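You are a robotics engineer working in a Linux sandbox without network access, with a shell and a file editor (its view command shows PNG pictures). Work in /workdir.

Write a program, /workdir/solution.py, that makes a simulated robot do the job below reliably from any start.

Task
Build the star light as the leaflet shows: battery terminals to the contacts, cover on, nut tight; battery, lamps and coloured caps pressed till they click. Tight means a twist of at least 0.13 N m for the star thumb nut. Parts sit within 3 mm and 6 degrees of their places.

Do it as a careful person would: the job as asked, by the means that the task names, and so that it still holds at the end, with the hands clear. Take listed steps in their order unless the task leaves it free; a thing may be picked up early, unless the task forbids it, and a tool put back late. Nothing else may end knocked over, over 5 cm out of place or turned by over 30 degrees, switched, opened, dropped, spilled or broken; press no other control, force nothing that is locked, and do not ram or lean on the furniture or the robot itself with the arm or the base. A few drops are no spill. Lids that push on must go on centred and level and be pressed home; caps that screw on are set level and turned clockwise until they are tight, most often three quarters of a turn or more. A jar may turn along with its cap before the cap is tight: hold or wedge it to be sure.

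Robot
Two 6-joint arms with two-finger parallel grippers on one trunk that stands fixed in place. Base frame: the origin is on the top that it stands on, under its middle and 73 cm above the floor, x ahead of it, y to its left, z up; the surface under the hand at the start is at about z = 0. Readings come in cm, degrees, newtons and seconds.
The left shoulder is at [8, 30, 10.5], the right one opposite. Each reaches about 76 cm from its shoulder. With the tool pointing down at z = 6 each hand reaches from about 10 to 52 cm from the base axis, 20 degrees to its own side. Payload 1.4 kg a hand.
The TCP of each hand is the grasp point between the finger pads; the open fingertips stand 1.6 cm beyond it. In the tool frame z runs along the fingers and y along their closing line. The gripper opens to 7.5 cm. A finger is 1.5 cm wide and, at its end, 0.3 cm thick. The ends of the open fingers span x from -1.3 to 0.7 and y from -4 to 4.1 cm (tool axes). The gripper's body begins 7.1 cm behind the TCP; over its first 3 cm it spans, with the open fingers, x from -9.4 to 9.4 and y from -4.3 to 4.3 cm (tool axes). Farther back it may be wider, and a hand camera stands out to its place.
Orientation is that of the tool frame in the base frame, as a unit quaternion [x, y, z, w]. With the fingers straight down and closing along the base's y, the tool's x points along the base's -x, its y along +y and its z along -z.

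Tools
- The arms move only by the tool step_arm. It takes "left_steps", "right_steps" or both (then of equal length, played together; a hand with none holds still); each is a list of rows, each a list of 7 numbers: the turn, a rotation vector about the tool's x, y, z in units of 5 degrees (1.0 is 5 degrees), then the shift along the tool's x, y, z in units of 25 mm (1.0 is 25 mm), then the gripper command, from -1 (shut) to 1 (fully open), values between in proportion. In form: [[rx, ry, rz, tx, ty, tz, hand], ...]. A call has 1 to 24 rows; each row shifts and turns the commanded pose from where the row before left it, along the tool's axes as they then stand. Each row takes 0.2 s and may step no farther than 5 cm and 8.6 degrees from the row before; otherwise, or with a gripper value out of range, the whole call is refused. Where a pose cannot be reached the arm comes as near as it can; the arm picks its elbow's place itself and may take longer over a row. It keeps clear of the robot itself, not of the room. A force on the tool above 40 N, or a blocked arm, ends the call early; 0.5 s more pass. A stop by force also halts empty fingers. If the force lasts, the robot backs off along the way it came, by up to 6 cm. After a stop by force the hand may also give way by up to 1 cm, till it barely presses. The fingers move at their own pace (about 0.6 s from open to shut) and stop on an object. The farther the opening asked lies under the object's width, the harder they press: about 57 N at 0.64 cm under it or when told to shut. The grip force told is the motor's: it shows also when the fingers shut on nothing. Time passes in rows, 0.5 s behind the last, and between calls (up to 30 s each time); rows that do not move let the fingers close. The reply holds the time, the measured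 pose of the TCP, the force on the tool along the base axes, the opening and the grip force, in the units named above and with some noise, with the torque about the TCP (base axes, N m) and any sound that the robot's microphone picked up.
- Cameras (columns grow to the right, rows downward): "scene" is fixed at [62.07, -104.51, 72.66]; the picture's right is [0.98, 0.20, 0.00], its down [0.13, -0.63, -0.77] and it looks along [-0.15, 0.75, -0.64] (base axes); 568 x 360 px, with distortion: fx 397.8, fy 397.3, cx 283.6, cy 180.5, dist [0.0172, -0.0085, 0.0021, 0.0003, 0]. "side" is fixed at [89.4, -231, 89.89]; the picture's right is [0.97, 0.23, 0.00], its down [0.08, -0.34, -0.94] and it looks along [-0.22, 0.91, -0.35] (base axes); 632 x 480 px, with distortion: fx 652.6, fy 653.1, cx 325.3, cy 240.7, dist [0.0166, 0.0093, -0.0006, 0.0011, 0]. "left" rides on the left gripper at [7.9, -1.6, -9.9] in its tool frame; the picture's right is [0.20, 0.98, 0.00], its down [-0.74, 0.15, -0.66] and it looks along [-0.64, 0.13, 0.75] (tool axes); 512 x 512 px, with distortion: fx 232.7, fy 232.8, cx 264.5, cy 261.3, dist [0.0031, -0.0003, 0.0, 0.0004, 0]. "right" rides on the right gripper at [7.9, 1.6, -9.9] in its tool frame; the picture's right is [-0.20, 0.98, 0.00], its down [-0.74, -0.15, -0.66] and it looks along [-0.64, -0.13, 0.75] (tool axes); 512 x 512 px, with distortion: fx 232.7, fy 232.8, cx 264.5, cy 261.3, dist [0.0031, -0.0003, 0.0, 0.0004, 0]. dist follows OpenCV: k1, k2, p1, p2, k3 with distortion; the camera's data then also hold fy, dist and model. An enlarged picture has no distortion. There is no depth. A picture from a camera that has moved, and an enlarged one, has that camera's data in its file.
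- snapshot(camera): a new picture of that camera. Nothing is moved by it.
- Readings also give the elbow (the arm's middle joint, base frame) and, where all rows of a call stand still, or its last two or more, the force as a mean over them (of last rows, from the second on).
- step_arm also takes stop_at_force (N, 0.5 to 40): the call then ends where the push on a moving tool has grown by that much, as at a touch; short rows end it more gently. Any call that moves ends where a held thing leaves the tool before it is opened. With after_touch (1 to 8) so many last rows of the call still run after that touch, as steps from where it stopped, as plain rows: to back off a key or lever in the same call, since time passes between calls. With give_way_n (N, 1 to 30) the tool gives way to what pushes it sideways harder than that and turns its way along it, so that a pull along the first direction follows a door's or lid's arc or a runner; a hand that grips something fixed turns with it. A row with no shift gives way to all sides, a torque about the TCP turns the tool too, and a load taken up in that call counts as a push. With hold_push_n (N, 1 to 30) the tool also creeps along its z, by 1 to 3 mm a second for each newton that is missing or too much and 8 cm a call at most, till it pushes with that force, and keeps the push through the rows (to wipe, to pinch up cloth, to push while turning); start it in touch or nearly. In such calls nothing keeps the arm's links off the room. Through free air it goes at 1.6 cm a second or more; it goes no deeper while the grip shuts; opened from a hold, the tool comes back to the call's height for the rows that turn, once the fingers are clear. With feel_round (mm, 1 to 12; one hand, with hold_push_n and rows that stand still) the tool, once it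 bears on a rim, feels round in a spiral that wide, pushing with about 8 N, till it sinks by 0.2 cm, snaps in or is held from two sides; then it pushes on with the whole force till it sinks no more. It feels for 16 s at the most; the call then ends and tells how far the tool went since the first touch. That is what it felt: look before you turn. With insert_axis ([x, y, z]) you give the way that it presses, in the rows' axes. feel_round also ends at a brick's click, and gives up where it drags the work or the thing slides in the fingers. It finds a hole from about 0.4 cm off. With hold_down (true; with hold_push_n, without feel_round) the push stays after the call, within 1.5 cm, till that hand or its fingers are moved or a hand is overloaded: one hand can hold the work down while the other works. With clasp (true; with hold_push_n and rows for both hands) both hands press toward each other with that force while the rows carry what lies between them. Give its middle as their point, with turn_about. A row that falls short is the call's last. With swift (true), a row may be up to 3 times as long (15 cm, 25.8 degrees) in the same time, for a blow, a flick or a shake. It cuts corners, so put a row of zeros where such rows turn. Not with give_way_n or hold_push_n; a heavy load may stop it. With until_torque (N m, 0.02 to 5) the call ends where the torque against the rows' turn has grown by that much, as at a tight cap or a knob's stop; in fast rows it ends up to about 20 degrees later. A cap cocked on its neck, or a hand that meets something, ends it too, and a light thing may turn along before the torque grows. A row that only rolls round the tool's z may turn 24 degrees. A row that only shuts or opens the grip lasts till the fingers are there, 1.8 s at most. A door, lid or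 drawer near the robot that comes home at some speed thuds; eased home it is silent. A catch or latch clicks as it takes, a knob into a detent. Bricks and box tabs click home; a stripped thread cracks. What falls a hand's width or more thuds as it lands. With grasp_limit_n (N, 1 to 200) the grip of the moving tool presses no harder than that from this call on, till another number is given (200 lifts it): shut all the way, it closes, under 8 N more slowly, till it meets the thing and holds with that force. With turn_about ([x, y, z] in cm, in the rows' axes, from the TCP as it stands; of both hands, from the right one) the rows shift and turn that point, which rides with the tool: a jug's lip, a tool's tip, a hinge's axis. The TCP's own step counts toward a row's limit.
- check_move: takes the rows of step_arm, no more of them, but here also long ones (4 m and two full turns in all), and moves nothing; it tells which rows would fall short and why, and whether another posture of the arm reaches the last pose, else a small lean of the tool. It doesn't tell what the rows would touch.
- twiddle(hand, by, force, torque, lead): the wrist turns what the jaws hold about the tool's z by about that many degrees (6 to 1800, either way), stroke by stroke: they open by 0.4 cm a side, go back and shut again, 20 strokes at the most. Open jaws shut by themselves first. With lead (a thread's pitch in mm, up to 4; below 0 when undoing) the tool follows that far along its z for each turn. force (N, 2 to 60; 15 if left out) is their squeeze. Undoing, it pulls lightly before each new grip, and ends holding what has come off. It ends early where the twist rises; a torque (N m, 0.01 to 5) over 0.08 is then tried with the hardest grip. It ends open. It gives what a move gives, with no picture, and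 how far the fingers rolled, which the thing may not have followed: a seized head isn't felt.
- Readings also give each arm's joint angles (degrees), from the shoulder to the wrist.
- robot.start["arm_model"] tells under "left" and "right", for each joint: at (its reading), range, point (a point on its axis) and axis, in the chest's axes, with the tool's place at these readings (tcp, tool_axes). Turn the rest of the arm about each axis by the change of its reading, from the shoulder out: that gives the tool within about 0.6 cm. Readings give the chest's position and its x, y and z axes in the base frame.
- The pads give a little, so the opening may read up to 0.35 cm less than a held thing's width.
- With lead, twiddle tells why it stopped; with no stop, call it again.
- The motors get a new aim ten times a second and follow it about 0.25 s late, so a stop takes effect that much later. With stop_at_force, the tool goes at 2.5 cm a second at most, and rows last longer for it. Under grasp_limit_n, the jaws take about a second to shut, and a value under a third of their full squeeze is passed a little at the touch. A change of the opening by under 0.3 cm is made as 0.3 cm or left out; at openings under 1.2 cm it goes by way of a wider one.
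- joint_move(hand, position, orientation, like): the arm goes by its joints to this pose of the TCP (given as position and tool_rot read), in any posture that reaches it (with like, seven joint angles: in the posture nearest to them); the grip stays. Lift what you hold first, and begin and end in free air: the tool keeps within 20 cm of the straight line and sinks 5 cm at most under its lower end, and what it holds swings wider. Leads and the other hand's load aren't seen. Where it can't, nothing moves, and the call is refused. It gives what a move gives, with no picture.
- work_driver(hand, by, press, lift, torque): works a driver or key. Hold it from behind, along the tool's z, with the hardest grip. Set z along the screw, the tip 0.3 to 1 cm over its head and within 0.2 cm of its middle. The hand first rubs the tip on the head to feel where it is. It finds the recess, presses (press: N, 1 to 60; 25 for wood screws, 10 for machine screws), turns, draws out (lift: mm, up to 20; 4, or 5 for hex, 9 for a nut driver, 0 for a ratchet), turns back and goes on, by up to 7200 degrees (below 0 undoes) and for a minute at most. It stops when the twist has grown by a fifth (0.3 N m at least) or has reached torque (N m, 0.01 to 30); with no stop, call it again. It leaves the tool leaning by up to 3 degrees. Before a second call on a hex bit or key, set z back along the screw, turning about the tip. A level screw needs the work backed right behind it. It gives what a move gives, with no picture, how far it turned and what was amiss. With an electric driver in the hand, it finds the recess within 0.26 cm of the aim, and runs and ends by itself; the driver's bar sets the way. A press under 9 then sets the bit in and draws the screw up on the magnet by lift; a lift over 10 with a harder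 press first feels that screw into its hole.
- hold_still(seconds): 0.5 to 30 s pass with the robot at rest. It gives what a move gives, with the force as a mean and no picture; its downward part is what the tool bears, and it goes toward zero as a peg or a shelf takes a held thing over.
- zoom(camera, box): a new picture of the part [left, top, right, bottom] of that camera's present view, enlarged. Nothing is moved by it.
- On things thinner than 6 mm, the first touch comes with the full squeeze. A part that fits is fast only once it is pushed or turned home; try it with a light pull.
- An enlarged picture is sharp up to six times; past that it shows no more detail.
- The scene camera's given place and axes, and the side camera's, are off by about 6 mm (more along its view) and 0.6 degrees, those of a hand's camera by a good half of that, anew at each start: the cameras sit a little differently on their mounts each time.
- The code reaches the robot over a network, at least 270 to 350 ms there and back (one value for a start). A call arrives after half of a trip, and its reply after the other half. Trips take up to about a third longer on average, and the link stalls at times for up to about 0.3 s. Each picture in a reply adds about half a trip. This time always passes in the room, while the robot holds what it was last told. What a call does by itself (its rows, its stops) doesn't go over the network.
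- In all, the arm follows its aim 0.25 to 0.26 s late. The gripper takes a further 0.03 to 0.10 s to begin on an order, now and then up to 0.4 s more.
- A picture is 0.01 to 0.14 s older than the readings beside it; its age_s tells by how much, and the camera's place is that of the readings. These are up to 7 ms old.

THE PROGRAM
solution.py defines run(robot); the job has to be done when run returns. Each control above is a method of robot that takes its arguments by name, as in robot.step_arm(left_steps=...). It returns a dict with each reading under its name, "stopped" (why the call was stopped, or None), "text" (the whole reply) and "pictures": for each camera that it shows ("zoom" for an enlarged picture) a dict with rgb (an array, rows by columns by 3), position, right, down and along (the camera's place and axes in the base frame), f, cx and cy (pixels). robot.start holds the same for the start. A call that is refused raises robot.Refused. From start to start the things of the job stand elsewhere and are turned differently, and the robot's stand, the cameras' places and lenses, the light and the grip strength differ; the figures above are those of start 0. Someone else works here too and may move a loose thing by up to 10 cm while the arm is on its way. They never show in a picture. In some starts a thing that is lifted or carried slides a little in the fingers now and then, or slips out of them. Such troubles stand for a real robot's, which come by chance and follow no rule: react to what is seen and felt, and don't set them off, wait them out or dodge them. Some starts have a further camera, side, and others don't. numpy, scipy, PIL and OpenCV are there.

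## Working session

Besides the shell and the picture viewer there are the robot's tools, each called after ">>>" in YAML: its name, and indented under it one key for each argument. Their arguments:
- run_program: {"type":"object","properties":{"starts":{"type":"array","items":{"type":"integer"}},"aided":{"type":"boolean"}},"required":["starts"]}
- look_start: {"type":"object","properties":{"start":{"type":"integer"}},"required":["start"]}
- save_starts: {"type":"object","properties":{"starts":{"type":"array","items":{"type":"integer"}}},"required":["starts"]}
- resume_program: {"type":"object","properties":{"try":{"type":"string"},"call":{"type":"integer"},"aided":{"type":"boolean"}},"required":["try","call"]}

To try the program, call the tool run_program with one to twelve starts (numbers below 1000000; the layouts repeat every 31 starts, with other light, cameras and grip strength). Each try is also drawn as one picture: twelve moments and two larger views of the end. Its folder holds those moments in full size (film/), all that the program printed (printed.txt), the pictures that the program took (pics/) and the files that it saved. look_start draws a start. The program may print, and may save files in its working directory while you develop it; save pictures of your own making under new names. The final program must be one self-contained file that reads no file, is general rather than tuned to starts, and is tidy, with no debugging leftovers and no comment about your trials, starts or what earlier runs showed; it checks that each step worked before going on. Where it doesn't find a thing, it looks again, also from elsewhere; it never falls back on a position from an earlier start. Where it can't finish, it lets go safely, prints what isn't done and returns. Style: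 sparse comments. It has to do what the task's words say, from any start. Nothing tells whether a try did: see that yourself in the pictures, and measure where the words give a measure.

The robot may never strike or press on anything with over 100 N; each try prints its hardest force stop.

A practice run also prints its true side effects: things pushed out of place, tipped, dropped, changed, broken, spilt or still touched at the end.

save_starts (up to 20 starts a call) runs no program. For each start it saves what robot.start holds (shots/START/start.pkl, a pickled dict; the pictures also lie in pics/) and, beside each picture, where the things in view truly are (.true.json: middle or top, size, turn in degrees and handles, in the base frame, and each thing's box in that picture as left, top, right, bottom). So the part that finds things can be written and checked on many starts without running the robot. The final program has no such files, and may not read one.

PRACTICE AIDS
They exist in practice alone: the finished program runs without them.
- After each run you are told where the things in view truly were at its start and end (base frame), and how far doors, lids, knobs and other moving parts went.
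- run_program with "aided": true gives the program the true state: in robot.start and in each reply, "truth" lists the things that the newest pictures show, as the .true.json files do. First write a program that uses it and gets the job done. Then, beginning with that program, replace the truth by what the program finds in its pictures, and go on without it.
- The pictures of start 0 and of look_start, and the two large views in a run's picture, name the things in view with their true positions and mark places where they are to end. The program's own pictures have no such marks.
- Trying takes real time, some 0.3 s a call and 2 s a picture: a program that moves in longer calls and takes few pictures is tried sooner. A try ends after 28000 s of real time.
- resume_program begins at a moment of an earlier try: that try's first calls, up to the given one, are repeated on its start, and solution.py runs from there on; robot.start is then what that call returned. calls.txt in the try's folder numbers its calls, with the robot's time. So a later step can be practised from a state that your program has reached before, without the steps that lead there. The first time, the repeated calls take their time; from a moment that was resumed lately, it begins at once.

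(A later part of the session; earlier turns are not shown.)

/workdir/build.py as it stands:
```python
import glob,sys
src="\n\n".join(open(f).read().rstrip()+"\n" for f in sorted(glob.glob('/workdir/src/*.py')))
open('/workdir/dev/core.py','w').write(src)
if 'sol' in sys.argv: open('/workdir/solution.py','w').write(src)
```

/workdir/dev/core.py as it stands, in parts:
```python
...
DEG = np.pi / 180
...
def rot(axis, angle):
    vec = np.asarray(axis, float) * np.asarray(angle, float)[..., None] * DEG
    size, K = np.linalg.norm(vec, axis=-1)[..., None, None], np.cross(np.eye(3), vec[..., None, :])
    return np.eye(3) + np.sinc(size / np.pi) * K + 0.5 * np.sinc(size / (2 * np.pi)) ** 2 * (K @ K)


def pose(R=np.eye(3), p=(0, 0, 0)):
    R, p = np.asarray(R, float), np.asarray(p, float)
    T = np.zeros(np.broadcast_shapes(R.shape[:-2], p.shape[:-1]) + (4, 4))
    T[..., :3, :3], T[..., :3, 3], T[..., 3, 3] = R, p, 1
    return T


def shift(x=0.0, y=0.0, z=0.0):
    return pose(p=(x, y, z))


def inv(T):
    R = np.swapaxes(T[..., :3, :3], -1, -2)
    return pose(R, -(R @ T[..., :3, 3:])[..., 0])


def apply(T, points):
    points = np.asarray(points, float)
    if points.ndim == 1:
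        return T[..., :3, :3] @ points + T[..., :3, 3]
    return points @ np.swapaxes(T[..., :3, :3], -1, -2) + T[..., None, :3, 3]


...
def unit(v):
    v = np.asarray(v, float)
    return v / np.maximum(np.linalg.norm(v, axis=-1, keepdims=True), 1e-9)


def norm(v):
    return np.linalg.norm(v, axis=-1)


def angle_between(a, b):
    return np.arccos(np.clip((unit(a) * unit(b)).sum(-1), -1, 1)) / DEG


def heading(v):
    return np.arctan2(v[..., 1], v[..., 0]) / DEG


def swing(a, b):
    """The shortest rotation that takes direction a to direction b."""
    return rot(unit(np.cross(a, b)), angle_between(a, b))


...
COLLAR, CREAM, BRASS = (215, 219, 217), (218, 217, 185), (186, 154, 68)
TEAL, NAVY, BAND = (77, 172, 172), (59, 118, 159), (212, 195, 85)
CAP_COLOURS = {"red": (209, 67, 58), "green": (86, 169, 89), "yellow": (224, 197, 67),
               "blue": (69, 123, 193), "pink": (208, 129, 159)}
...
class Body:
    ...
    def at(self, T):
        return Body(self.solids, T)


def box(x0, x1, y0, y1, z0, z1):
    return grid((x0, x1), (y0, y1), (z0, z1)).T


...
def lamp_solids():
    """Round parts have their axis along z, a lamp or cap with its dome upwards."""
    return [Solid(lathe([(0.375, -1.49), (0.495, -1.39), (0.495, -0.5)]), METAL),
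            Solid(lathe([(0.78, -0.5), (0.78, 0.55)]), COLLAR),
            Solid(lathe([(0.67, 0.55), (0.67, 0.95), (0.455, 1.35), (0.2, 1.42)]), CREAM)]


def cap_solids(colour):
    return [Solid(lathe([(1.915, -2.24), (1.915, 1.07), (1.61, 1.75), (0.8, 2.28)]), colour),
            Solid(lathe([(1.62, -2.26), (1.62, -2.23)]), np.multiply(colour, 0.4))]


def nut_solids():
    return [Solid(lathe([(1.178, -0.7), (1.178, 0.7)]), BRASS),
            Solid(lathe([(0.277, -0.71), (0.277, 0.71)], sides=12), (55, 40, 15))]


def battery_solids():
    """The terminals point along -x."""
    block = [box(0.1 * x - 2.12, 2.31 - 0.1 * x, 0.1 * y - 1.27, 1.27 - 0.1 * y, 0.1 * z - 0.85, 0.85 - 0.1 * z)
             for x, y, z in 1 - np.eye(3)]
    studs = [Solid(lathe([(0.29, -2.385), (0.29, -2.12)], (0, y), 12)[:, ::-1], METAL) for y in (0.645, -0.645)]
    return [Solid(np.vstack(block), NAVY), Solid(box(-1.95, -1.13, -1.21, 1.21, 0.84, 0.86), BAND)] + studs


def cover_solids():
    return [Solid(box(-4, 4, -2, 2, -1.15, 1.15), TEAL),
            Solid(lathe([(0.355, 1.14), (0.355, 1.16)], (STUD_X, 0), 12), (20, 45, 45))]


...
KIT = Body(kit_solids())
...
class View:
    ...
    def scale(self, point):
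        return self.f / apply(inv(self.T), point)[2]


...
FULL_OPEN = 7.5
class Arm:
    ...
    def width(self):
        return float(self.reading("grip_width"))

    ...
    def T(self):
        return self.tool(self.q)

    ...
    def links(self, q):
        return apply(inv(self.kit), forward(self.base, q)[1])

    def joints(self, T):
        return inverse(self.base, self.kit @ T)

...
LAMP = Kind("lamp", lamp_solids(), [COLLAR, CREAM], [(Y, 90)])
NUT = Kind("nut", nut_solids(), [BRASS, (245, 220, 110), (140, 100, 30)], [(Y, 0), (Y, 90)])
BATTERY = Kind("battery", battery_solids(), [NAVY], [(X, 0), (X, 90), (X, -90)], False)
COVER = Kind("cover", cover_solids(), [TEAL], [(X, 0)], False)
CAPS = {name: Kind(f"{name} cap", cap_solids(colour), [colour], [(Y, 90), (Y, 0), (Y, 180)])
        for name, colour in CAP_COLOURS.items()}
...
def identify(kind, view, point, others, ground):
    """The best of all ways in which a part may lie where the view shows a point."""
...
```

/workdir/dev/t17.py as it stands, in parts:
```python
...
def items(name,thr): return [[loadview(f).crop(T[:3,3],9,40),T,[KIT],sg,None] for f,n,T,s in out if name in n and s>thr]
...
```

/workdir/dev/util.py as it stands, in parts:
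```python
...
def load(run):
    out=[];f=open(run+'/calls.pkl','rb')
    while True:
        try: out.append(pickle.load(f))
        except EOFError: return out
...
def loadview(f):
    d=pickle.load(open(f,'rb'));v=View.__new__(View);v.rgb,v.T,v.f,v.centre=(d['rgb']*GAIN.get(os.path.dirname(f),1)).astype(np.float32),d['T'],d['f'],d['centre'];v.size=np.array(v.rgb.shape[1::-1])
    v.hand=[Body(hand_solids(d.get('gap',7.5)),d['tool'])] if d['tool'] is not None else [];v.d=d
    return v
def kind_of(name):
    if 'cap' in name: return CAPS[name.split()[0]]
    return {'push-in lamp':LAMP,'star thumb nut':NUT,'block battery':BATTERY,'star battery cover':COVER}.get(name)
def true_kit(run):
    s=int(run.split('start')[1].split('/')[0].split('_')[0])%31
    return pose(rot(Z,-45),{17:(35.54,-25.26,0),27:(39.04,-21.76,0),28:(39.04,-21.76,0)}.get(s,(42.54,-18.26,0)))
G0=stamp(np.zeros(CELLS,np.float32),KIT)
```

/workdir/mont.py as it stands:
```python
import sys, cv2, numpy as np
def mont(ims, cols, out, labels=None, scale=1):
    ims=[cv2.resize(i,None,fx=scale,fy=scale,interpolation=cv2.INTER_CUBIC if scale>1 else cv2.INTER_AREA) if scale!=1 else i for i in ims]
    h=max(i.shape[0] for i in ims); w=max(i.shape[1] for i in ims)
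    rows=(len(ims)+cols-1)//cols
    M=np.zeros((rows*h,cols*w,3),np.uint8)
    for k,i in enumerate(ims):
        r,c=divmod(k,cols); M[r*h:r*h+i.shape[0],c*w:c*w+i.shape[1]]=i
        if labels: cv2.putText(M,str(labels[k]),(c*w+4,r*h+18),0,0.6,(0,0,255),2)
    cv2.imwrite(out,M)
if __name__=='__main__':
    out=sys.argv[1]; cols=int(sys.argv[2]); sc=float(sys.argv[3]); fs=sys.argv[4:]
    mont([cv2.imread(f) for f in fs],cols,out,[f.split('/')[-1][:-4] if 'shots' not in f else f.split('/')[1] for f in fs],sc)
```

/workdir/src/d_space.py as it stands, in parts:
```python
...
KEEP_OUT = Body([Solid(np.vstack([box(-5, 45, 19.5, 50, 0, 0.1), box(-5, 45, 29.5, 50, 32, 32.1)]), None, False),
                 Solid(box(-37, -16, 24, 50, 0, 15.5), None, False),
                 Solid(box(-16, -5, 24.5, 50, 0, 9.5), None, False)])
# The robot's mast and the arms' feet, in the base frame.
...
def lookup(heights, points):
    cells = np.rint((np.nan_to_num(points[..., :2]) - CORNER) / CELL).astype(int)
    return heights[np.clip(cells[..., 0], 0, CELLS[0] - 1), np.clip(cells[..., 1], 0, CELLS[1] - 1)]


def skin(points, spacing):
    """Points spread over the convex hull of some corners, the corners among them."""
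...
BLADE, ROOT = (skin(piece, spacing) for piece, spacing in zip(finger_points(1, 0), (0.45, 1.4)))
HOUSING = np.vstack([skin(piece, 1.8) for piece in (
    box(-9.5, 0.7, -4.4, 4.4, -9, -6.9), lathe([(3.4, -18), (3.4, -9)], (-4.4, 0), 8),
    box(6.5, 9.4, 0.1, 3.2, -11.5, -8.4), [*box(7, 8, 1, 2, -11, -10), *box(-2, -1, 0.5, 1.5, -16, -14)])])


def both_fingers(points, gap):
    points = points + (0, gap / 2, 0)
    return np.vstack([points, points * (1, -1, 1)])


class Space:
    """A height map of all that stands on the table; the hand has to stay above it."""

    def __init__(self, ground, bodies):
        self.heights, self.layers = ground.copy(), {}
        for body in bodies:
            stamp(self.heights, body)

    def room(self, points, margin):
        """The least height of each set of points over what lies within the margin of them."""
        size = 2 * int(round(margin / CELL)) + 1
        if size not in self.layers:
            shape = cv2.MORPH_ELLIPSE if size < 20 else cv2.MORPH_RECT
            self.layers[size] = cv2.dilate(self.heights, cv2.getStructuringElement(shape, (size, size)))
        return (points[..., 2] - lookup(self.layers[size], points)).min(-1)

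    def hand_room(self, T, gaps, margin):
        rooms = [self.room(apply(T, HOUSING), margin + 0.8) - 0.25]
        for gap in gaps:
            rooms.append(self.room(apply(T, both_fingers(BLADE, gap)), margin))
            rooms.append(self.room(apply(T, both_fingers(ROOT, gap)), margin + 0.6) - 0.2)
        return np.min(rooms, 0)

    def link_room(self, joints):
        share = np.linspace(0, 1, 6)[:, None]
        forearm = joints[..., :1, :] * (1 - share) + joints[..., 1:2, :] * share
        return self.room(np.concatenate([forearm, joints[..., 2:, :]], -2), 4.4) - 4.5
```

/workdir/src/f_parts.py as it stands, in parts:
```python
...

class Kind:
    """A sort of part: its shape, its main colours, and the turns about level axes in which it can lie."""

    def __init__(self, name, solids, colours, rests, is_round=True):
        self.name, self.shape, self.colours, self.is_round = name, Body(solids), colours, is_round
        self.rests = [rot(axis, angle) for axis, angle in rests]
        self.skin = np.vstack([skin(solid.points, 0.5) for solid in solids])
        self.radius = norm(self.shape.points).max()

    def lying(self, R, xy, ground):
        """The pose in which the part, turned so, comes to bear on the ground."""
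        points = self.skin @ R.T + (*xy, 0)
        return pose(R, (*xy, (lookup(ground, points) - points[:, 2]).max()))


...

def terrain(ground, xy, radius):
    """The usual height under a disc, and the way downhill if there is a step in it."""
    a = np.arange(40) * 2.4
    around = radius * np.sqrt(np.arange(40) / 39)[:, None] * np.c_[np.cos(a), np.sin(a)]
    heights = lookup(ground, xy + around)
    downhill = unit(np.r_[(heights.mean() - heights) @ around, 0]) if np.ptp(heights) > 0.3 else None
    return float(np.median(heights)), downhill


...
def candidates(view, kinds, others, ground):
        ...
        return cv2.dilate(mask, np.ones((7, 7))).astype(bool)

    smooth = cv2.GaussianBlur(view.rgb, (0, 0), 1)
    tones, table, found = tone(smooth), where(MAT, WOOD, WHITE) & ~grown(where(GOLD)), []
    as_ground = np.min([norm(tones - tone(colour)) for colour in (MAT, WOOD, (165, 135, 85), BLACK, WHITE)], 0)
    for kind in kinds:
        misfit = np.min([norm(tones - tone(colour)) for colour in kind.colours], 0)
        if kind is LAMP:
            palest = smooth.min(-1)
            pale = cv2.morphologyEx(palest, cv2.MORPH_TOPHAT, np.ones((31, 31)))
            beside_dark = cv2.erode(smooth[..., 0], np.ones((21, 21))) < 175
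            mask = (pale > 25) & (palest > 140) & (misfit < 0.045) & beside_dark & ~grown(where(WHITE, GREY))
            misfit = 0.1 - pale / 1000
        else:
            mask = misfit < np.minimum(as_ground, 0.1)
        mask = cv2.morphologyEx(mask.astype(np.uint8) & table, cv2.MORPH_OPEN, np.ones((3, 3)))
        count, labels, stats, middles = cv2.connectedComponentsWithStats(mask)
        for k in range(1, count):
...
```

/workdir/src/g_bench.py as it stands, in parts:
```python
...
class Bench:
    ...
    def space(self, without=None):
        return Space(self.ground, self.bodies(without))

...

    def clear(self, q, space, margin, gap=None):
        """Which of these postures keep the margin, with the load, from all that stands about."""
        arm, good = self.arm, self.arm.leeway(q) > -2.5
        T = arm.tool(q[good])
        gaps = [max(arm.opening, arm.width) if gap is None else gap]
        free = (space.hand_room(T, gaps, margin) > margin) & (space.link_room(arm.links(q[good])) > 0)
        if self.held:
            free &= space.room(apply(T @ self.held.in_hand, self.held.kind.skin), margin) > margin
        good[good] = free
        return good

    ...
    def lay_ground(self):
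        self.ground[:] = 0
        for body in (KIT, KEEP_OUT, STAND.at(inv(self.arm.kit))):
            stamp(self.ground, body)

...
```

View /tmp/a.png

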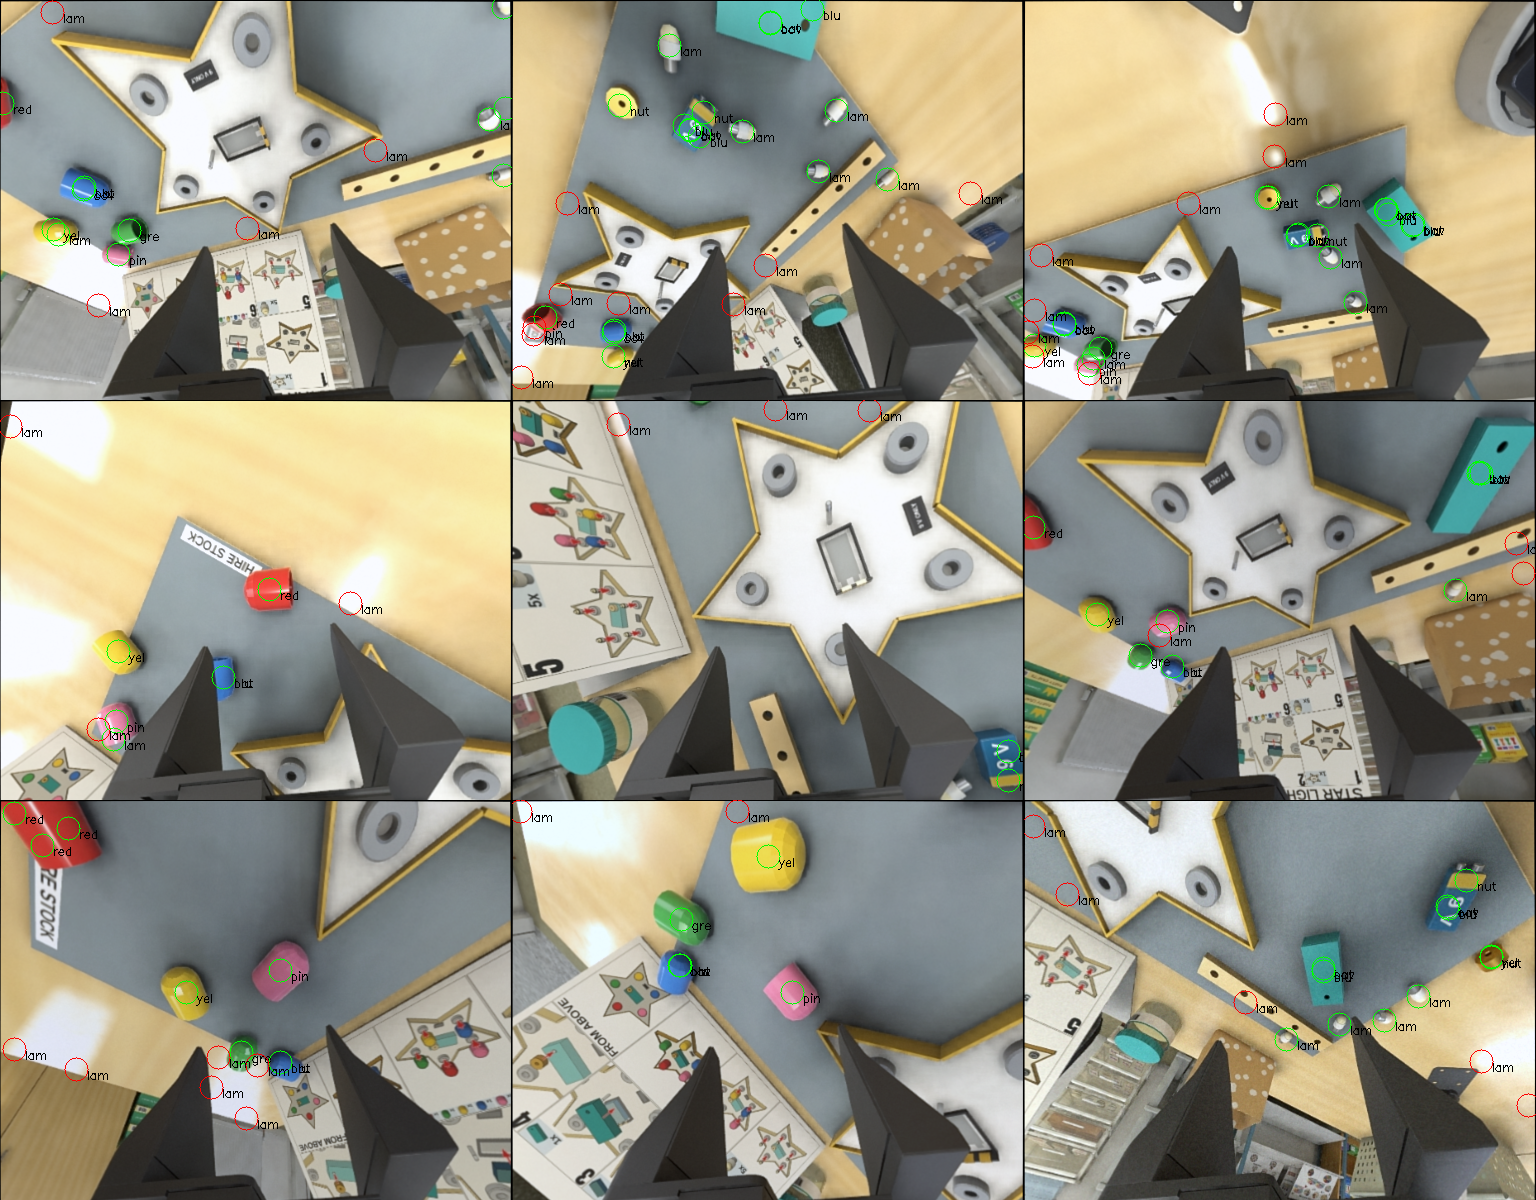

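```bash
cd /workdir/dev && export OMP_NUM_THREADS=1 && cat > t16.py <<'E'
from util import *
out=[];rng=np.random.default_rng(0);res={}
for f in sorted(glob.glob('/workdir/runs/008_*/zoom*.view')):
    v=loadview(f);t=v.d['truth'];k=kind_of(t['name'])
    if k is None: continue
    p=apply(inv(true_kit(f)),t['centre']);t0=time.time()
    b=identify(k,v,p+rng.normal(size=3)*(.3,.3,0),[KIT],G0);dt=time.time()-t0
    ax=b.T[:3,2] if k.is_round else b.T[:3,0]
    dy=(heading(ax)-45-t['yaw']+(90 if k.is_round else 0)+90)%180-90;tilt=angle_between(b.T[:3,2],Z)
    rival={BATTERY:CAPS['blue'],CAPS['blue']:BATTERY,NUT:CAPS['yellow'],CAPS['yellow']:NUT,COVER:BATTERY,CAPS['pink']:CAPS['red'],CAPS['red']:CAPS['pink']}.get(k,LAMP)
    r=identify(rival,v,p+(0 if rival is not k else np.array([1.5,3.,0])),[KIT]+([k.shape.at(b.T)] if rival is k else []),G0).merit
    res.setdefault(k.name,[]).append((round(b.merit,2),round(r,2)))
    if norm(b.T[:3,3]-p)>.4 or (abs(dy)>8 and k is not NUT) or abs(tilt-t['tilt'])>8 or b.merit<.35: print(f[18:-5],k.name,'merit %.2f sup %.2f'%(b.merit,b.support),'err',b.T[:3,3]-p,'dyaw',round(dy),'tilt',round(tilt),t['tilt'],round(dt,1),'scale',round(v.scale(p)))
    out.append((f,k.name,b.T))
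for k,r in res.items(): print(k,*[f'{a}/{b}' for a,b in r])
pickle.dump(out,open('t16.pkl','wb'))
E
python3 t16.py
```

```text
start12/zoom3_4 red cap merit 0.81 sup 0.87 err [-0.07 -0.06 -0.08] dyaw 1 tilt 79 90 0.8 scale 50
start17/zoom1_0 cover merit 0.89 sup 0.86 err [-0.3   0.28 -0.07] dyaw 0 tilt 0 0 0.2 scale 37
start17/zoom1_2 nut merit 0.46 sup 0.27 err [-0.24  0.62  0.02] dyaw 8 tilt 0 0 0.3 scale 61
start17/zoom1_5 lamp merit 0.59 sup 0.49 err [-0.27  0.3  -0.02] dyaw 0 tilt 90 90 0.3 scale 35
start19/zoom0_11 lamp merit 0.56 sup 0.42 err [-0.2   0.3  -0.16] dyaw -77 tilt 117 118 0.7 scale 43
start19/zoom0_9 lamp merit 0.62 sup 0.54 err [-0.28  0.34 -0.34] dyaw 1 tilt 87 90 0.6 scale 50
start19/zoom1_12 pink cap merit 0.70 sup 0.72 err [-0.42 -0.05  0.  ] dyaw 0 tilt 91 90 0.3 scale 48
start19/zoom1_6 green cap merit 0.68 sup 0.57 err [-0.44 -0.29 -0.01] dyaw 0 tilt 90 90 0.3 scale 49
start19/zoom3_10 blue cap merit 0.45 sup 0.60 err [ 0.08 -0.1  -0.08] dyaw 32 tilt 142 143 0.8 scale 47
start3/zoom1_0 cover merit 0.80 sup 0.69 err [-0.59  0.4  -0.18] dyaw -2 tilt 12 0 0.3 scale 38
start3/zoom1_1 battery merit 0.63 sup 0.62 err [-0.4   0.3  -0.31] dyaw -1 tilt 3 0 1.8 scale 49
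start8/zoom1_5 lamp merit 0.54 sup 0.39 err [-0.18  0.42 -0.01] dyaw 0 tilt 90 90 0.3 scale 39
start8/zoom1_9 lamp merit 0.65 sup 0.53 err [0.1  0.28 0.05] dyaw -24 tilt 76 77 0.6 scale 47
start8/zoom2_12 pink cap merit 0.70 sup 0.68 err [-0.36 -0.22  0.01] dyaw 0 tilt 90 90 0.3 scale 46
blue cap 0.86/0.35 0.45/0.31 0.86/0.38 0.78/0.34 0.76/0.52
battery 0.54/0.24 0.66/0.26 0.69/0.33 0.63/0.33
lamp 0.74/0.0 0.61/0.0 0.77/0.0 0.68/0.05 0.8/0.04 0.81/0.07 0.54/0.0 0.53/0.08 0.59/0.0 0.66/0.0 0.56/0.18 0.75/0.09 0.62/0.18 0.64/0.0 0.64/0.07 0.37/0.0 0.72/0.04 0.7/0.0 0.78/0.0 0.8/0.0 0.56/0.01 0.74/0.0 0.64/0.01 0.54/0.02 0.77/0.0 0.65/0.0 0.51/0.11
nut 0.57/0.14 0.77/0.17 0.46/0.19 0.63/0.27 0.78/0.23 0.75/0.22
cover 0.9/0.53 0.71/0.44 0.89/0.47 0.78/0.38 0.93/0.44 0.8/0.41 0.83/0.4
red cap 0.81/0.22 0.82/0.27 0.69/0.24 0.79/0.18 0.73/0.16
pink cap 0.8/0.0 0.9/0.0 0.7/0.05 0.83/0.01 0.89/0.0 0.79/0.01 0.7/0.04
yellow cap 0.86/0.27 0.91/0.3 0.74/0.32 0.87/0.28 0.86/0.25
green cap 0.68/0.11 0.88/0.02 0.7/0.2 0.89/0.12 0.72/0.0 0.8/0.0
```

```bash
cd /workdir && export OMP_NUM_THREADS=1 && python3 - <<'E'
s=open('src/f_parts.py').read()
a=s.index('class Kind:');b=s.index('def terrain')
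s=s[:a]+'''def pinches(closing, width, heights, depths, cost=0.0, angles=range(0, 360, 15)):
    """Grips that close along an axis of a part: tool pose in the part's frame, width and cost of each.

    The pads meet at a height on the part's z, `depth` beyond the TCP; earlier choices are the better ones.
    """
    return [(pose(swing(Y, closing) @ rot(Y, angle), height * Z) @ shift(z=-depth), width, cost + 0.4 * i + 0.8 * j)
            for angle in angles for i, height in enumerate(heights) for j, depth in enumerate(depths)]


class Kind:
    """A sort of part: shape, main colours, the ways it can lie (the handiest first) and be gripped."""

    def __init__(self, name, solids, colours, rests, grips, squeeze, is_round=True):
        self.name, self.shape, self.colours, self.is_round = name, Body(solids), colours, is_round
        self.rests, self.squeeze = [rot(axis, angle) for axis, angle in rests], squeeze
        self.grips, self.widths, self.grip_costs = (np.array(column) for column in zip(*grips))
        self.spins = pose(rot(Z, np.arange(0, 360, 10))) if is_round else np.eye(4)[None]
        self.skin = np.vstack([skin(solid.points, 0.5) for solid in solids])
        self.radius = norm(self.shape.points).max()

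    def lying(self, R, xy, ground):
        """The pose in which the part, turned so, comes to bear on the ground."""
        points = self.skin @ R.T + (*xy, 0)
        return pose(R, (*xy, (lookup(ground, points) - points[:, 2]).max()))


def both_ways(grips):
    return grips + [(G @ pose(rot(Z, 180)), width, cost) for G, width, cost in grips]


FINE = [*range(0, 360, 15), 130, 140, 220, 230]
LAMP = Kind("lamp", lamp_solids(), [COLLAR, CREAM], [(Y, 90)],
            pinches(Y, 1.56, [0.1], [1.15, 1.35], angles=FINE) + both_ways(pinches(Z, 2.9, [0], [1.1, 1.3], 3, [0])), 25)
NUT = Kind("nut", nut_solids(), [BRASS, (245, 220, 110), (140, 100, 30)], [(Y, 0), (Y, 90)],
           pinches(Y, 2.36, [0], [1.15, 1.4]) + both_ways(pinches(Z, 1.4, [0], [0.8], 2, [0])), 25)
BATTERY = Kind("battery", battery_solids(), [NAVY], [(X, 0), (X, 90), (X, -90)],
               both_ways(pinches(Y, 2.54, [0], [1.3, 1.6]) + pinches(X, 4.7, [0], [1.2], 2)
                         + pinches(Z, 1.7, [0], [0.8], 2)), 35, False)
COVER = Kind("cover", cover_solids(), [TEAL], [(X, 0)], both_ways(pinches(Y, 4, [0], [1.3, 1.8])), 25, False)
CAPS = {name: Kind(f"{name} cap", cap_solids(colour), [colour], [(Y, 90), (Y, 0), (Y, 180)],
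                   pinches(Y, 3.83, [0.1, -0.7, -1.4], [0.5, 1.1], angles=FINE), 20)
        for name, colour in CAP_COLOURS.items()}


class Part:
    def __init__(self, kind):
        self.kind, self.body, self.in_hand, self.fitted = kind, None, None, False


'''+s[b:]
open('src/f_parts.py','w').write(s)
E
cat > src/h_plan.py <<'E'
# ---------------------------------------------------------------- planning

# Room left beside the part and round the fingers, and what a tight fit costs.
CLEARANCES = ((1.6, 0.6, 0.0), (1.0, 0.4, 1.0), (0.7, 0.2, 3.0), (0.45, 0.0, 7.0))
STAGES = [(-19, -5), (19, -5), (-22, -10), (22, -10), (0, -12), (-25, -3), (26, -3), (-22, 3), (23, 3), (-28, -9),
          (-16, -2), (16, -2), (0, -22), (-8, -21), (8, -21), (16, -21)]


def way_up(T):
    """Upwards, as nearly as the fingers can slide off a part."""
    return unit(Z - T[..., 2:3, 1] * T[..., :3, 1])


def levelled(kind, P):
    """A round part's pose, spun so that its y lies level."""
    return P @ pose(rot(Z, np.arctan2(P[2, 1], P[2, 0]) / DEG)) if kind.is_round and abs(P[2, 2]) < 0.97 else P


class Choice:
    """For each of some grips on a part at the pose P: the best tool pose, its cost and the opening it allows."""

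    def __init__(self, arm, space, kind, P, wanted=None, grips=None, widths=None):
        grips, widths = (kind.grips, kind.widths) if grips is None else (grips, widths)
        T = levelled(kind, P) @ kind.spins @ grips[:, None]
        cost, extra = np.full(T.shape[:2], np.inf), np.zeros(T.shape[:2])
        possible = (T[..., 2, 2] < -0.4) & (np.abs(T[..., 2, 1]) < 0.66)
        at = np.argwhere(possible if wanted is None else possible & wanted[:, None])
        q = arm.joints(T[tuple(at.T)])
        leeway = arm.leeway(q)
        at, q, leeway = (a[leeway > 1.5] for a in (at, q, leeway))
        at, leeway = (a[space.link_room(arm.links(q)) > 0] for a in (at, leeway))
        poses = T[tuple(at.T)]
        base = 6 * np.abs(poses[:, 2, 1]) + 1.5 * (1 + poses[:, 2, 2]) + (np.maximum(18 - leeway, 0) / 9) ** 2
        for opening, margin, price in CLEARANCES[::-1]:
            body_room, finger_room = space.hand_rooms(poses, widths[at[:, 0]], opening, margin)
            free = (body_room > 0.1) & (finger_room > 0.1)
            at, poses, base = at[free], poses[free], base[free]
            cost[tuple(at.T)], extra[tuple(at.T)] = base + price + 3 * np.maximum(0.9 - body_room[free], 0), opening
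        best = np.arange(len(grips)), cost.argmin(1)
        self.cost, self.T, self.opening = cost[best], T[best], np.minimum(widths + extra[best], FULL_OPEN)
E
python3 - <<'E'
s=open('/workdir/src/d_space.py').read()
a=s.index('def both_fingers');b=s.index('class Space')
s=s[:a]+'''def on_fingers(T, points, gap):
    """Some points of each finger, for tool poses and openings."""
    half = (np.asarray(gap) / 2)[..., None, None] * T[..., None, :3, 1]
    return np.concatenate([apply(T, points) + half, apply(T, points * (1, -1, 1)) - half], -2)


'''+s[b:]
a=s.index('    def hand_room');b=s.index('    def link_room')
s=s[:a]+'''    def hand_rooms(self, T, width, opening, margin):
        """The room under the gripper's body and under its fingers, as they close from `opening` over a width."""
        body = np.minimum(self.room(apply(T, HOUSING), margin + 0.8),
                          self.room(on_fingers(T, ROOT, width + opening / 2), margin + 0.6 + opening / 4))
        gaps = {0, opening}
        return body - 0.2, np.min([self.room(on_fingers(T, BLADE, width + gap), margin) for gap in gaps], 0)

'''+s[b:]
s=s.replace(".min(-1)\n",".min(-1, initial=np.inf)\n")
open('/workdir/src/d_space.py','w').write(s)
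s=open('/workdir/src/g_bench.py').read()
s=s.replace('''        gaps = [max(arm.opening, arm.width) if gap is None else gap]
        free = (space.hand_room(T, gaps, margin) > margin) & (space.link_room(arm.links(q[good])) > 0)
''','''        rooms = space.hand_rooms(T, max(arm.opening, arm.width), 0, margin)
        free = (np.minimum(*rooms) > margin) & (space.link_room(arm.links(q[good])) > 0)
''').replace("def clear(self, q, space, margin, gap=None):","def clear(self, q, space, margin):")
open('/workdir/src/g_bench.py','w').write(s)
E
python3 build.py && cat > dev/fake.py <<'E'
from util import *
class FakeRobot:
    def __init__(s,n): s.start=pickle.load(open(f'/workdir/shots/{n}/start.pkl','rb'))
LAY=pickle.load(open('/workdir/dev/layouts.pkl','rb'))
def fake_bench(n,seed=0,cls=None):
    b=(cls or Bench)(FakeRobot(n));K=b.arm.kit=true_kit(f'start{n}');b.lay_ground();rng=np.random.default_rng(seed);b.parts=[]
    for t in LAY[n]:
        k=kind_of(t['name']);p=apply(inv(K),np.array(t['centre']));part=Part(k);yaw=t['yaw']+45
        if k.is_round: R=rot(Z,yaw+rng.choice([90,-90]))@rot(Y,t['tilt'])
        else: R=rot(Z,yaw)
        if t['tilt'] not in (0,90):
            d=terrain(b.ground,p[:2],k.radius+.3)[1]
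            if d is not None: R=rot(Z,heading(d)+180*(t['tilt']<90))@rot(Y,t['tilt']) if k.is_round else rot(np.cross(Z,d),t['tilt'])@R
        part.body=k.shape.at(pose(R,p));b.parts.append(part)
    return b
E
cat > dev/t20.py <<'E'
from fake import *
print(len(BLADE),len(ROOT),len(HOUSING))
for n in LAY:
    b=fake_bench(n);out=[];t0=time.time()
    order=sorted(b.parts,key=lambda p:[BATTERY,COVER,NUT,LAMP,*CAPS.values()].index(p.kind))
    for p in order:
        c=Choice(b.arm,b.space(p),p.kind,p.body.T);cost=(c.cost+p.kind.grip_costs).min()
        if cost>4: out.append(f"{p.kind.name}{p.body.p[:2].round(0).tolist()} r={norm(apply(b.arm.kit,p.body.p)[:2]-(6,-30)):.0f}:{cost:.0f}")
        if p.kind in (BATTERY,COVER,NUT): p.body=None
    print(n,round(time.time()-t0,1),*out)
E
cd dev && python3 t20.py
```

```text
318 74 189
0 0.7 lamp[-19.0, 17.0] r=51:4 green cap[32.0, 10.0] r=66:inf
1 0.7 lamp[-33.0, 19.0] r=56:4 pink cap[32.0, 6.0] r=63:5
2 0.5 lamp[-33.0, 15.0] r=51:11 lamp[-26.0, 20.0] r=55:5 red cap[40.0, -4.0] r=65:inf green cap[33.0, 11.0] r=68:7
3 0.6 lamp[-33.0, 19.0] r=56:10
4 0.7 lamp[-18.0, 20.0] r=54:10 pink cap[28.0, 15.0] r=67:12
6 0.6 lamp[-22.0, 20.0] r=55:inf
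7 0.7 lamp[-38.0, -11.0] r=31:10 blue cap[32.0, 8.0] r=65:inf
8 0.6 blue cap[31.0, 13.0] r=67:inf
9 0.6 green cap[32.0, 11.0] r=67:inf
10 0.6 red cap[31.0, 7.0] r=64:5
11 0.7 lamp[-35.0, -6.0] r=33:4 lamp[-24.0, 21.0] r=55:10 red cap[38.0, 7.0] r=69:11
12 0.7 lamp[-31.0, 18.0] r=54:10 pink cap[30.0, 11.0] r=65:inf
13 0.7 red cap[42.0, 2.0] r=70:inf pink cap[28.0, 9.0] r=63:7
14 0.6 lamp[-30.0, 18.0] r=54:inf lamp[-21.0, 15.0] r=49:4 green cap[43.0, 8.0] r=74:inf pink cap[40.0, -15.0] r=61:5
15 0.6 lamp[-20.0, 22.0] r=56:inf
16 0.6 lamp[-23.0, 21.0] r=55:inf red cap[41.0, -2.0] r=67:inf blue cap[28.0, 14.0] r=66:13
17 0.6 lamp[-32.0, 15.0] r=41:6 lamp[-21.0, 19.0] r=43:inf blue cap[31.0, 15.0] r=63:5
18 0.6 cover[-34.0, 18.0] r=55:inf blue cap[42.0, -9.0] r=64:5 pink cap[22.0, 15.0] r=64:5
19 0.5 blue cap[36.0, 9.0] r=69:7
20 0.6 lamp[-39.0, -13.0] r=30:9 green cap[42.0, 3.0] r=71:inf
21 0.7 lamp[-29.0, 19.0] r=55:inf green cap[26.0, 12.0] r=63:8 yellow cap[42.0, 9.0] r=74:inf
22 0.6 green cap[32.0, 9.0] r=66:11
23 0.7 cover[-22.0, 18.0] r=52:inf blue cap[31.0, 15.0] r=69:inf
24 0.5 lamp[-29.0, 15.0] r=50:10 yellow cap[28.0, 15.0] r=67:14 blue cap[41.0, 4.0] r=70:inf
25 0.6 red cap[31.0, 14.0] r=68:7
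26 0.5 lamp[-28.0, 20.0] r=55:inf green cap[32.0, 14.0] r=69:inf pink cap[40.0, 4.0] r=70:inf
27 0.7 lamp[-27.0, 19.0] r=49:4 lamp[-33.0, 21.0] r=52:5
28 0.7 yellow cap[34.0, 6.0] r=62:11
29 0.6 green cap[28.0, 15.0] r=67:12 pink cap[42.0, 6.0] r=72:inf
30 0.6 lamp[-18.0, 15.0] r=49:7 pink cap[33.0, 12.0] r=68:inf
```

```bash
cd /workdir/dev && export OMP_NUM_THREADS=1 && cat > t21.py <<'E'
from fake import *
for n in LAY:
    K=true_kit(f'start{n}');o={}
    for f in glob.glob(f'/workdir/shots/{n}/pics/*.true.json'):
        for t in json.load(open(f))['things']:
            if 'bag' in t['name']: o['bag']=apply(inv(K),np.array(t['corners']))[:,:2].round(1) if 'corners' in t else (apply(inv(K),np.array(t['centre'])),t['size'],t['yaw']);o['top']=t.get('top_z')
            if t['name']=='favour jar': o['jar']=apply(inv(K),np.array(t['centre']))[:2].round(1)
    b=o['bag'];far=[(t['name'][:5],*apply(inv(K),np.array(t['centre']))[:2].round(0).tolist(),int((t['yaw']+45+(90 if 'lamp' in t['name'] else 0))%180)) for t in LAY[n] if (lambda p:p[1]>17 or norm(np.array(t['centre'][:2])-(6,-30))>68.5)(apply(inv(K),np.array(t['centre'])))]
    print(n,b[np.argsort(b[:,1])[:2]].tolist() if isinstance(b,np.ndarray) else b,o['top'],o['jar'],*far)
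E
python3 t21.py
```

```text
0 [[-30.1, 24.1], [-17.4, 27.0]] 13.5 [-8.  29.3]Traceback (most recent call last):
  File "/workdir/dev/t21.py", line 9, in <module>
    print(n,b[np.argsort(b[:,1])[:2]].tolist() if isinstance(b,np.ndarray) else b,o['top'],o['jar'],*far)
                                                                                           ~^^^^^^^
KeyError: 'jar'
```

```bash
cd /workdir/dev && export OMP_NUM_THREADS=1 && sed -i "s/;o={}/;o={'jar':None,'bag':None,'top':None}/" t21.py && python3 t21.py
```

```text
0 [[-30.1, 24.1], [-17.4, 27.0]] 13.5 [-8.  29.3]
1 [[-30.6, 24.6], [-35.2, 31.2]] 14.4 None ('push-', -33.0, 19.0, 29)
2 [[-30.1, 24.0], [-17.5, 26.9]] 13.4 None ('push-', -26.0, 20.0, 5)
3 [[-31.0, 24.5], [-19.5, 30.6]] 13.1 None ('push-', -33.0, 19.0, 39)
4 [[-32.2, 23.8], [-19.5, 26.5]] 13.1 None ('push-', -18.0, 20.0, 168)
6 [[-31.0, 24.6], [-18.9, 30.1]] 13.7 None ('push-', -22.0, 20.0, 140)
7 [[-30.5, 25.0], [-17.5, 25.0]] 13.1 None
8 [[-30.5, 25.0], [-17.5, 25.0]] 13.1 None ('push-', -22.0, 19.0, 123)
9 [[-31.3, 24.6], [-19.0, 29.0]] 13.1 [-8.  29.3] ('push-', -18.0, 20.0, 165)
10 [[-31.4, 24.4], [-18.8, 30.8]] 14.4 None
11 [[-30.6, 24.6], [-35.2, 31.3]] 14.4 None ('red l', 38.0, 7.0, 126) ('push-', -24.0, 21.0, 6)
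12 [[-31.3, 24.5], [-19.1, 28.9]] 13.1 None ('push-', -31.0, 18.0, 0)
13 [[-30.5, 20.1], [-17.5, 20.1]] 13.1 None ('red l', 42.0, 2.0, 170)
14 [[-30.7, 24.6], [-35.1, 31.3]] 14.4 [-8.  29.3] ('push-', -30.0, 18.0, 144) ('green', 43.0, 8.0, 23)
15 [[-30.5, 25.0], [-17.5, 25.0]] 13.1 None ('push-', -20.0, 22.0, 3)
16 [[-30.5, 25.0], [-17.5, 25.0]] 13.1 None ('push-', -23.0, 21.0, 162)
17 [[-30.5, 25.0], [-17.5, 25.0]] 13.1 [-8.  29.3] ('push-', -21.0, 19.0, 70)
18 [[-32.5, 24.3], [-18.2, 28.9]] 15.2 None ('star ', -34.0, 18.0, 150)
19 [[-30.5, 25.0], [-17.5, 25.0]] 13.1 None ('blue ', 36.0, 9.0, 138)
20 [[-33.7, 24.0], [-20.6, 24.0]] 13.1 None ('green', 42.0, 3.0, 3)
21 [[-30.8, 24.6], [-35.4, 31.1]] 14.4 None ('push-', -29.0, 19.0, 119) ('yello', 42.0, 9.0, 24)
22 [[-31.5, 24.3], [-19.3, 29.0]] 13.1 None
23 [[-31.6, 24.5], [-18.9, 30.3]] 14.3 None ('star ', -22.0, 18.0, 19) ('blue ', 31.0, 15.0, 114)
24 [[-31.5, 24.6], [-18.3, 30.6]] 14.9 None ('blue ', 41.0, 4.0, 168)
25 [[-29.8, 23.9], [-17.5, 28.2]] 13.3 None
26 [[-31.3, 24.3], [-35.4, 31.1]] 14.7 None ('push-', -28.0, 20.0, 44) ('green', 32.0, 14.0, 3) ('pink ', 40.0, 4.0, 82)
27 [[-30.5, 25.0], [-17.5, 25.0]] 13.1 [-8.  29.3] ('push-', -27.0, 19.0, 13) ('push-', -33.0, 21.0, 25)
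28 [[-30.5, 25.0], [-17.5, 25.0]] 13.1 None
29 [[-30.5, 25.0], [-17.5, 25.0]] 13.1 None ('pink ', 42.0, 6.0, 23)
30 [[-31.7, 24.2], [-19.7, 29.3]] 13.1 None
```

```bash
cd /workdir && export OMP_NUM_THREADS=1 && sed -i 's/{17:(35.54,-25.26,0),/{13:(39.04,-21.76,0),17:(35.54,-25.26,0),/' dev/util.py && python3 - <<'E'
s=open('src/d_space.py').read()
s=s.replace("box(-37, -16, 24, 50, 0, 15.5)","box(-34, -17, 25, 50, 0, 14.5)").replace("box(-16, -5, 24.5, 50, 0, 9.5)","box(-17, -4, 25.5, 50, 0, 9.5)")
open('src/d_space.py','w').write(s)
s=open('src/f_parts.py').read()
a=s.index('def pinches');b=s.index('class Part')
s=s[:a]+'''class Kind:
    """A sort of part: shape, main colours, and the ways it can lie (the handiest first)."""

    def __init__(self, name, solids, colours, rests, squeeze, is_round=True):
        self.name, self.shape, self.colours, self.is_round = name, Body(solids), colours, is_round
        self.rests, self.squeeze = [rot(axis, angle) for axis, angle in rests], squeeze
        self.spins = pose(rot(Z, np.arange(0, 360, 10))) if is_round else np.eye(4)[None]
        self.skin = np.vstack([skin(solid.points, 0.5) for solid in solids])
        self.radius = norm(self.shape.points).max()
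        self.grips, self.widths, self.grip_costs = np.zeros((0, 4, 4)), np.zeros(0), np.zeros(0)

    def add_grips(self, closings, depths, heights=(0,), cost=0.0):
        """Tool poses, in the part's frame, that close along a direction.

        The pads meet it at a height on its z and `depth` beyond the TCP; earlier choices are the better ones.
        """
        for closing, (i, height), (j, depth) in itertools.product(closings, enumerate(heights), enumerate(depths)):
            extent = self.shape.points @ closing
            middle = height * Z + ((extent.max() + extent.min()) / 2 - height * closing[2]) * closing
            angles = np.r_[0:360:15, 130, 140, 220, 230] if cost == 0 else np.r_[0:360:15]
            angles = angles[:1] if self.is_round and abs(closing[2]) > 0.99 else angles
            frame = swing(Y, closing) if closing[1] > -0.99 else rot(Z, 180)
            self.grips = np.vstack([self.grips, pose(frame @ rot(Y, angles), middle) @ shift(z=-depth)])
            self.widths = np.r_[self.widths, np.full(len(angles), np.ptp(extent))]
            self.grip_costs = np.r_[self.grip_costs, np.full(len(angles), cost + 0.4 * i + 0.8 * j)]
        return self

    def lying(self, R, xy, ground):
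        """The pose in which the part, turned so, comes to bear on the ground."""
        points = self.skin @ R.T + (*xy, 0)
        return pose(R, (*xy, (lookup(ground, points) - points[:, 2]).max()))


def askew(directions, axes, angle):
    return [rot(axis, sign * angle) @ d for d in directions for axis in axes for sign in (1, -1)]


LAMP = (Kind("lamp", lamp_solids(), [COLLAR, CREAM], [(Y, 90)], 25)
        .add_grips([Y], [1.15, 1.35], [0.1]).add_grips([Z, -Z], [1.1, 1.3], cost=4)
        .add_grips(askew([Y], [X], 15), [1.15], cost=4).add_grips(askew([Y], [X], 30), [1.15], cost=8))
NUT = (Kind("nut", nut_solids(), [BRASS, (245, 220, 110), (140, 100, 30)], [(Y, 0), (Y, 90)], 25)
       .add_grips([Y], [1.15, 1.4]).add_grips([Z, -Z], [0.8], cost=3).add_grips(askew([Y], [X], 15), [1.4], cost=5))
BATTERY = (Kind("battery", battery_solids(), [NAVY], [(X, 0), (X, 90), (X, -90)], 35, False)
           .add_grips([Y, -Y], [1.3, 1.6]).add_grips([X, -X, Z, -Z], [1.2], cost=2)
           .add_grips(askew([Y, -Y], [X, Z], 18), [1.3], cost=5))
COVER = (Kind("cover", cover_solids(), [TEAL], [(X, 0)], 25, False)
         .add_grips([Y, -Y], [1.3, 1.8]).add_grips(askew([Y, -Y], [X, Z], 18), [1.3], cost=5)
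         .add_grips(askew([Y, -Y], [X], 32), [1.3], cost=8))
CAPS = {name: Kind(f"{name} cap", cap_solids(colour), [colour], [(Y, 90), (Y, 0), (Y, 180)], 20)
        .add_grips([Y], [0.5, 1.1], [0.1, -0.7, -1.4]).add_grips([Z, -Z], [-0.4], cost=5)
        .add_grips(askew([Y], [X], 15), [0.5], [-0.4], 4).add_grips(askew([Y], [X], 30), [0.5], [-0.4], 8)
        for name, colour in CAP_COLOURS.items()}


'''+s[b:]
open('src/f_parts.py','w').write(s)
s=open('dev/fake.py').read()
s=s.replace("if d is not None: R=rot(Z,heading(d)+180*(t['tilt']<90))@rot(Y,t['tilt']) if k.is_round else","if d is not None: R=rot(Z,heading(d)+180*(t['tilt']<90))@rot(Y,t['tilt']) if k.is_round else")
open('dev/fake.py','w').write(s)
E
python3 build.py && cd dev && sed -i 's/if cost>4:/if cost>6:/' t20.py && python3 t20.py
```

```text
318 74 189
0 1.0 green cap[32.0, 10.0] r=66:inf
1 0.9
2 0.8 lamp[-33.0, 15.0] r=51:9 red cap[40.0, -4.0] r=65:inf green cap[33.0, 11.0] r=68:7
3 0.9
4 0.9 pink cap[28.0, 15.0] r=67:12
6 0.9 lamp[-22.0, 20.0] r=55:inf
7 0.9 lamp[-38.0, -11.0] r=31:7 blue cap[32.0, 8.0] r=65:inf
8 0.8 blue cap[31.0, 13.0] r=67:inf
9 0.8 green cap[32.0, 11.0] r=67:16
10 0.8
11 0.7 lamp[-24.0, 21.0] r=55:7 red cap[38.0, 7.0] r=69:11
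12 0.8 pink cap[30.0, 11.0] r=65:inf
13 0.8 red cap[42.0, 7.0] r=70:inf pink cap[28.0, 14.0] r=63:7
14 0.7 lamp[-30.0, 18.0] r=54:inf green cap[43.0, 8.0] r=74:inf
15 0.8 lamp[-20.0, 22.0] r=56:10
16 0.9 lamp[-23.0, 21.0] r=55:12 red cap[41.0, -2.0] r=67:inf blue cap[28.0, 14.0] r=66:13
17 0.8 lamp[-21.0, 19.0] r=43:inf
18 0.8 cover[-34.0, 18.0] r=55:7
19 0.7 blue cap[36.0, 9.0] r=69:7
20 0.8 lamp[-39.0, -13.0] r=30:9 green cap[42.0, 3.0] r=71:inf
21 0.8 green cap[26.0, 12.0] r=63:6 yellow cap[42.0, 9.0] r=74:inf
22 0.8 green cap[32.0, 9.0] r=66:11
23 0.9 cover[-22.0, 18.0] r=52:7 blue cap[31.0, 15.0] r=69:inf
24 0.7 lamp[-29.0, 15.0] r=50:11 yellow cap[28.0, 15.0] r=67:14 blue cap[41.0, 4.0] r=70:inf
25 0.8 red cap[31.0, 14.0] r=68:7
26 0.8 lamp[-28.0, 20.0] r=55:8 green cap[32.0, 14.0] r=69:inf pink cap[40.0, 4.0] r=70:inf
27 0.8
28 0.8 yellow cap[34.0, 6.0] r=62:11
29 0.7 green cap[28.0, 15.0] r=67:12 pink cap[42.0, 6.0] r=72:inf
30 0.8 lamp[-18.0, 15.0] r=49:7 pink cap[33.0, 12.0] r=68:inf
```

```bash
cd /workdir && export OMP_NUM_THREADS=1 && python3 - <<'E'
s=open('src/d_space.py').read()
s=s.replace("box(6.5, 9.4, 0.1, 3.2, -11.5, -8.4), [*box","apply(pose(rot(Z, 11.5) @ rot(Y, -41), (7.9, 1.6, -9.9)), box(-1.1, 1.1, -1.1, 1.1, -2.1, 0.1)),\n    [*box")
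open('src/d_space.py','w').write(s)
s=open('src/f_parts.py').read()
s=s.replace('''            middle = height * Z + ((extent.max() + extent.min()) / 2 - height * closing[2]) * closing
''','''            touched = [self.shape.points[np.abs(extent - end) < 0.02].mean(0) for end in (extent.min(), extent.max())]
            middle = np.mean(touched, 0) if height is None else height * Z
''').replace("heights=(0,), cost","heights=(None,), cost")
s=s.replace('''The pads meet it at a height on its z and `depth` beyond the TCP; earlier choices are the better ones.''','''The pads meet it `depth` beyond the TCP, at a height on its z or else where it is widest.''')
s=s.replace(".add_grips(askew([Y], [X], 15), [1.15], cost=4).add_grips(askew([Y], [X], 30), [1.15], cost=8))",".add_grips(askew([Y], [X], 15), [1.15], [0], 4).add_grips(askew([Y], [X], 30), [1.15], [0], 8)\n        .add_grips(askew([Z, -Z], [X], 22), [1.15], cost=7))")
s=s.replace(".add_grips(askew([Y], [X], 15), [0.5], [-0.4], 4).add_grips(askew([Y], [X], 30), [0.5], [-0.4], 8)",".add_grips(askew([Y], [X], 15), [0.7], [-0.4], 4).add_grips(askew([Y], [X], 30), [0.5], [-0.4], 8)\n        .add_grips(askew([Y], [X], 46) + askew([Y], [X], 60) + askew([Y], [X], 73), [0.7], cost=5)")
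s=s.replace(".add_grips([Y, -Y], [1.3, 1.6])",".add_grips([Y, -Y], [1.3, 1.6], [0])")
open('src/f_parts.py','w').write(s)
E
python3 build.py && cd dev && python3 t20.py
```

```text
318 74 196
0 1.2
1 1.2
2 0.9 lamp[-33.0, 15.0] r=51:7 green cap[33.0, 11.0] r=68:7
3 1.3
4 1.2 pink cap[28.0, 15.0] r=67:6
6 1.2 lamp[-22.0, 20.0] r=55:9
7 1.2
8 1.1 blue cap[31.0, 13.0] r=67:10
9 1.1 green cap[32.0, 11.0] r=67:9
10 1.2
11 1.3 lamp[-24.0, 21.0] r=55:7 red cap[38.0, 7.0] r=69:7
12 1.3 pink cap[30.0, 11.0] r=65:7
13 1.3 red cap[42.0, 7.0] r=70:15
14 1.0 lamp[-30.0, 18.0] r=54:15 green cap[43.0, 8.0] r=74:inf
15 1.1 lamp[-20.0, 22.0] r=56:10
16 1.0 lamp[-23.0, 21.0] r=55:9 red cap[41.0, -2.0] r=67:7 blue cap[28.0, 14.0] r=66:9
17 1.2
18 1.1 cover[-34.0, 18.0] r=55:7
19 1.1
20 1.2 lamp[-39.0, -13.0] r=30:7 green cap[42.0, 3.0] r=71:11
21 1.2 yellow cap[42.0, 9.0] r=74:inf
22 1.3
23 1.4 cover[-22.0, 18.0] r=52:7 blue cap[31.0, 15.0] r=69:8
24 1.0 lamp[-29.0, 15.0] r=50:7 blue cap[41.0, 4.0] r=70:11
25 1.1 red cap[31.0, 14.0] r=68:7
26 1.1 green cap[32.0, 14.0] r=69:inf pink cap[40.0, 4.0] r=70:inf
27 1.2
28 1.2
29 1.0 green cap[28.0, 15.0] r=67:6 pink cap[42.0, 6.0] r=72:inf
30 1.1 lamp[-18.0, 15.0] r=49:7 pink cap[33.0, 12.0] r=68:inf
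```

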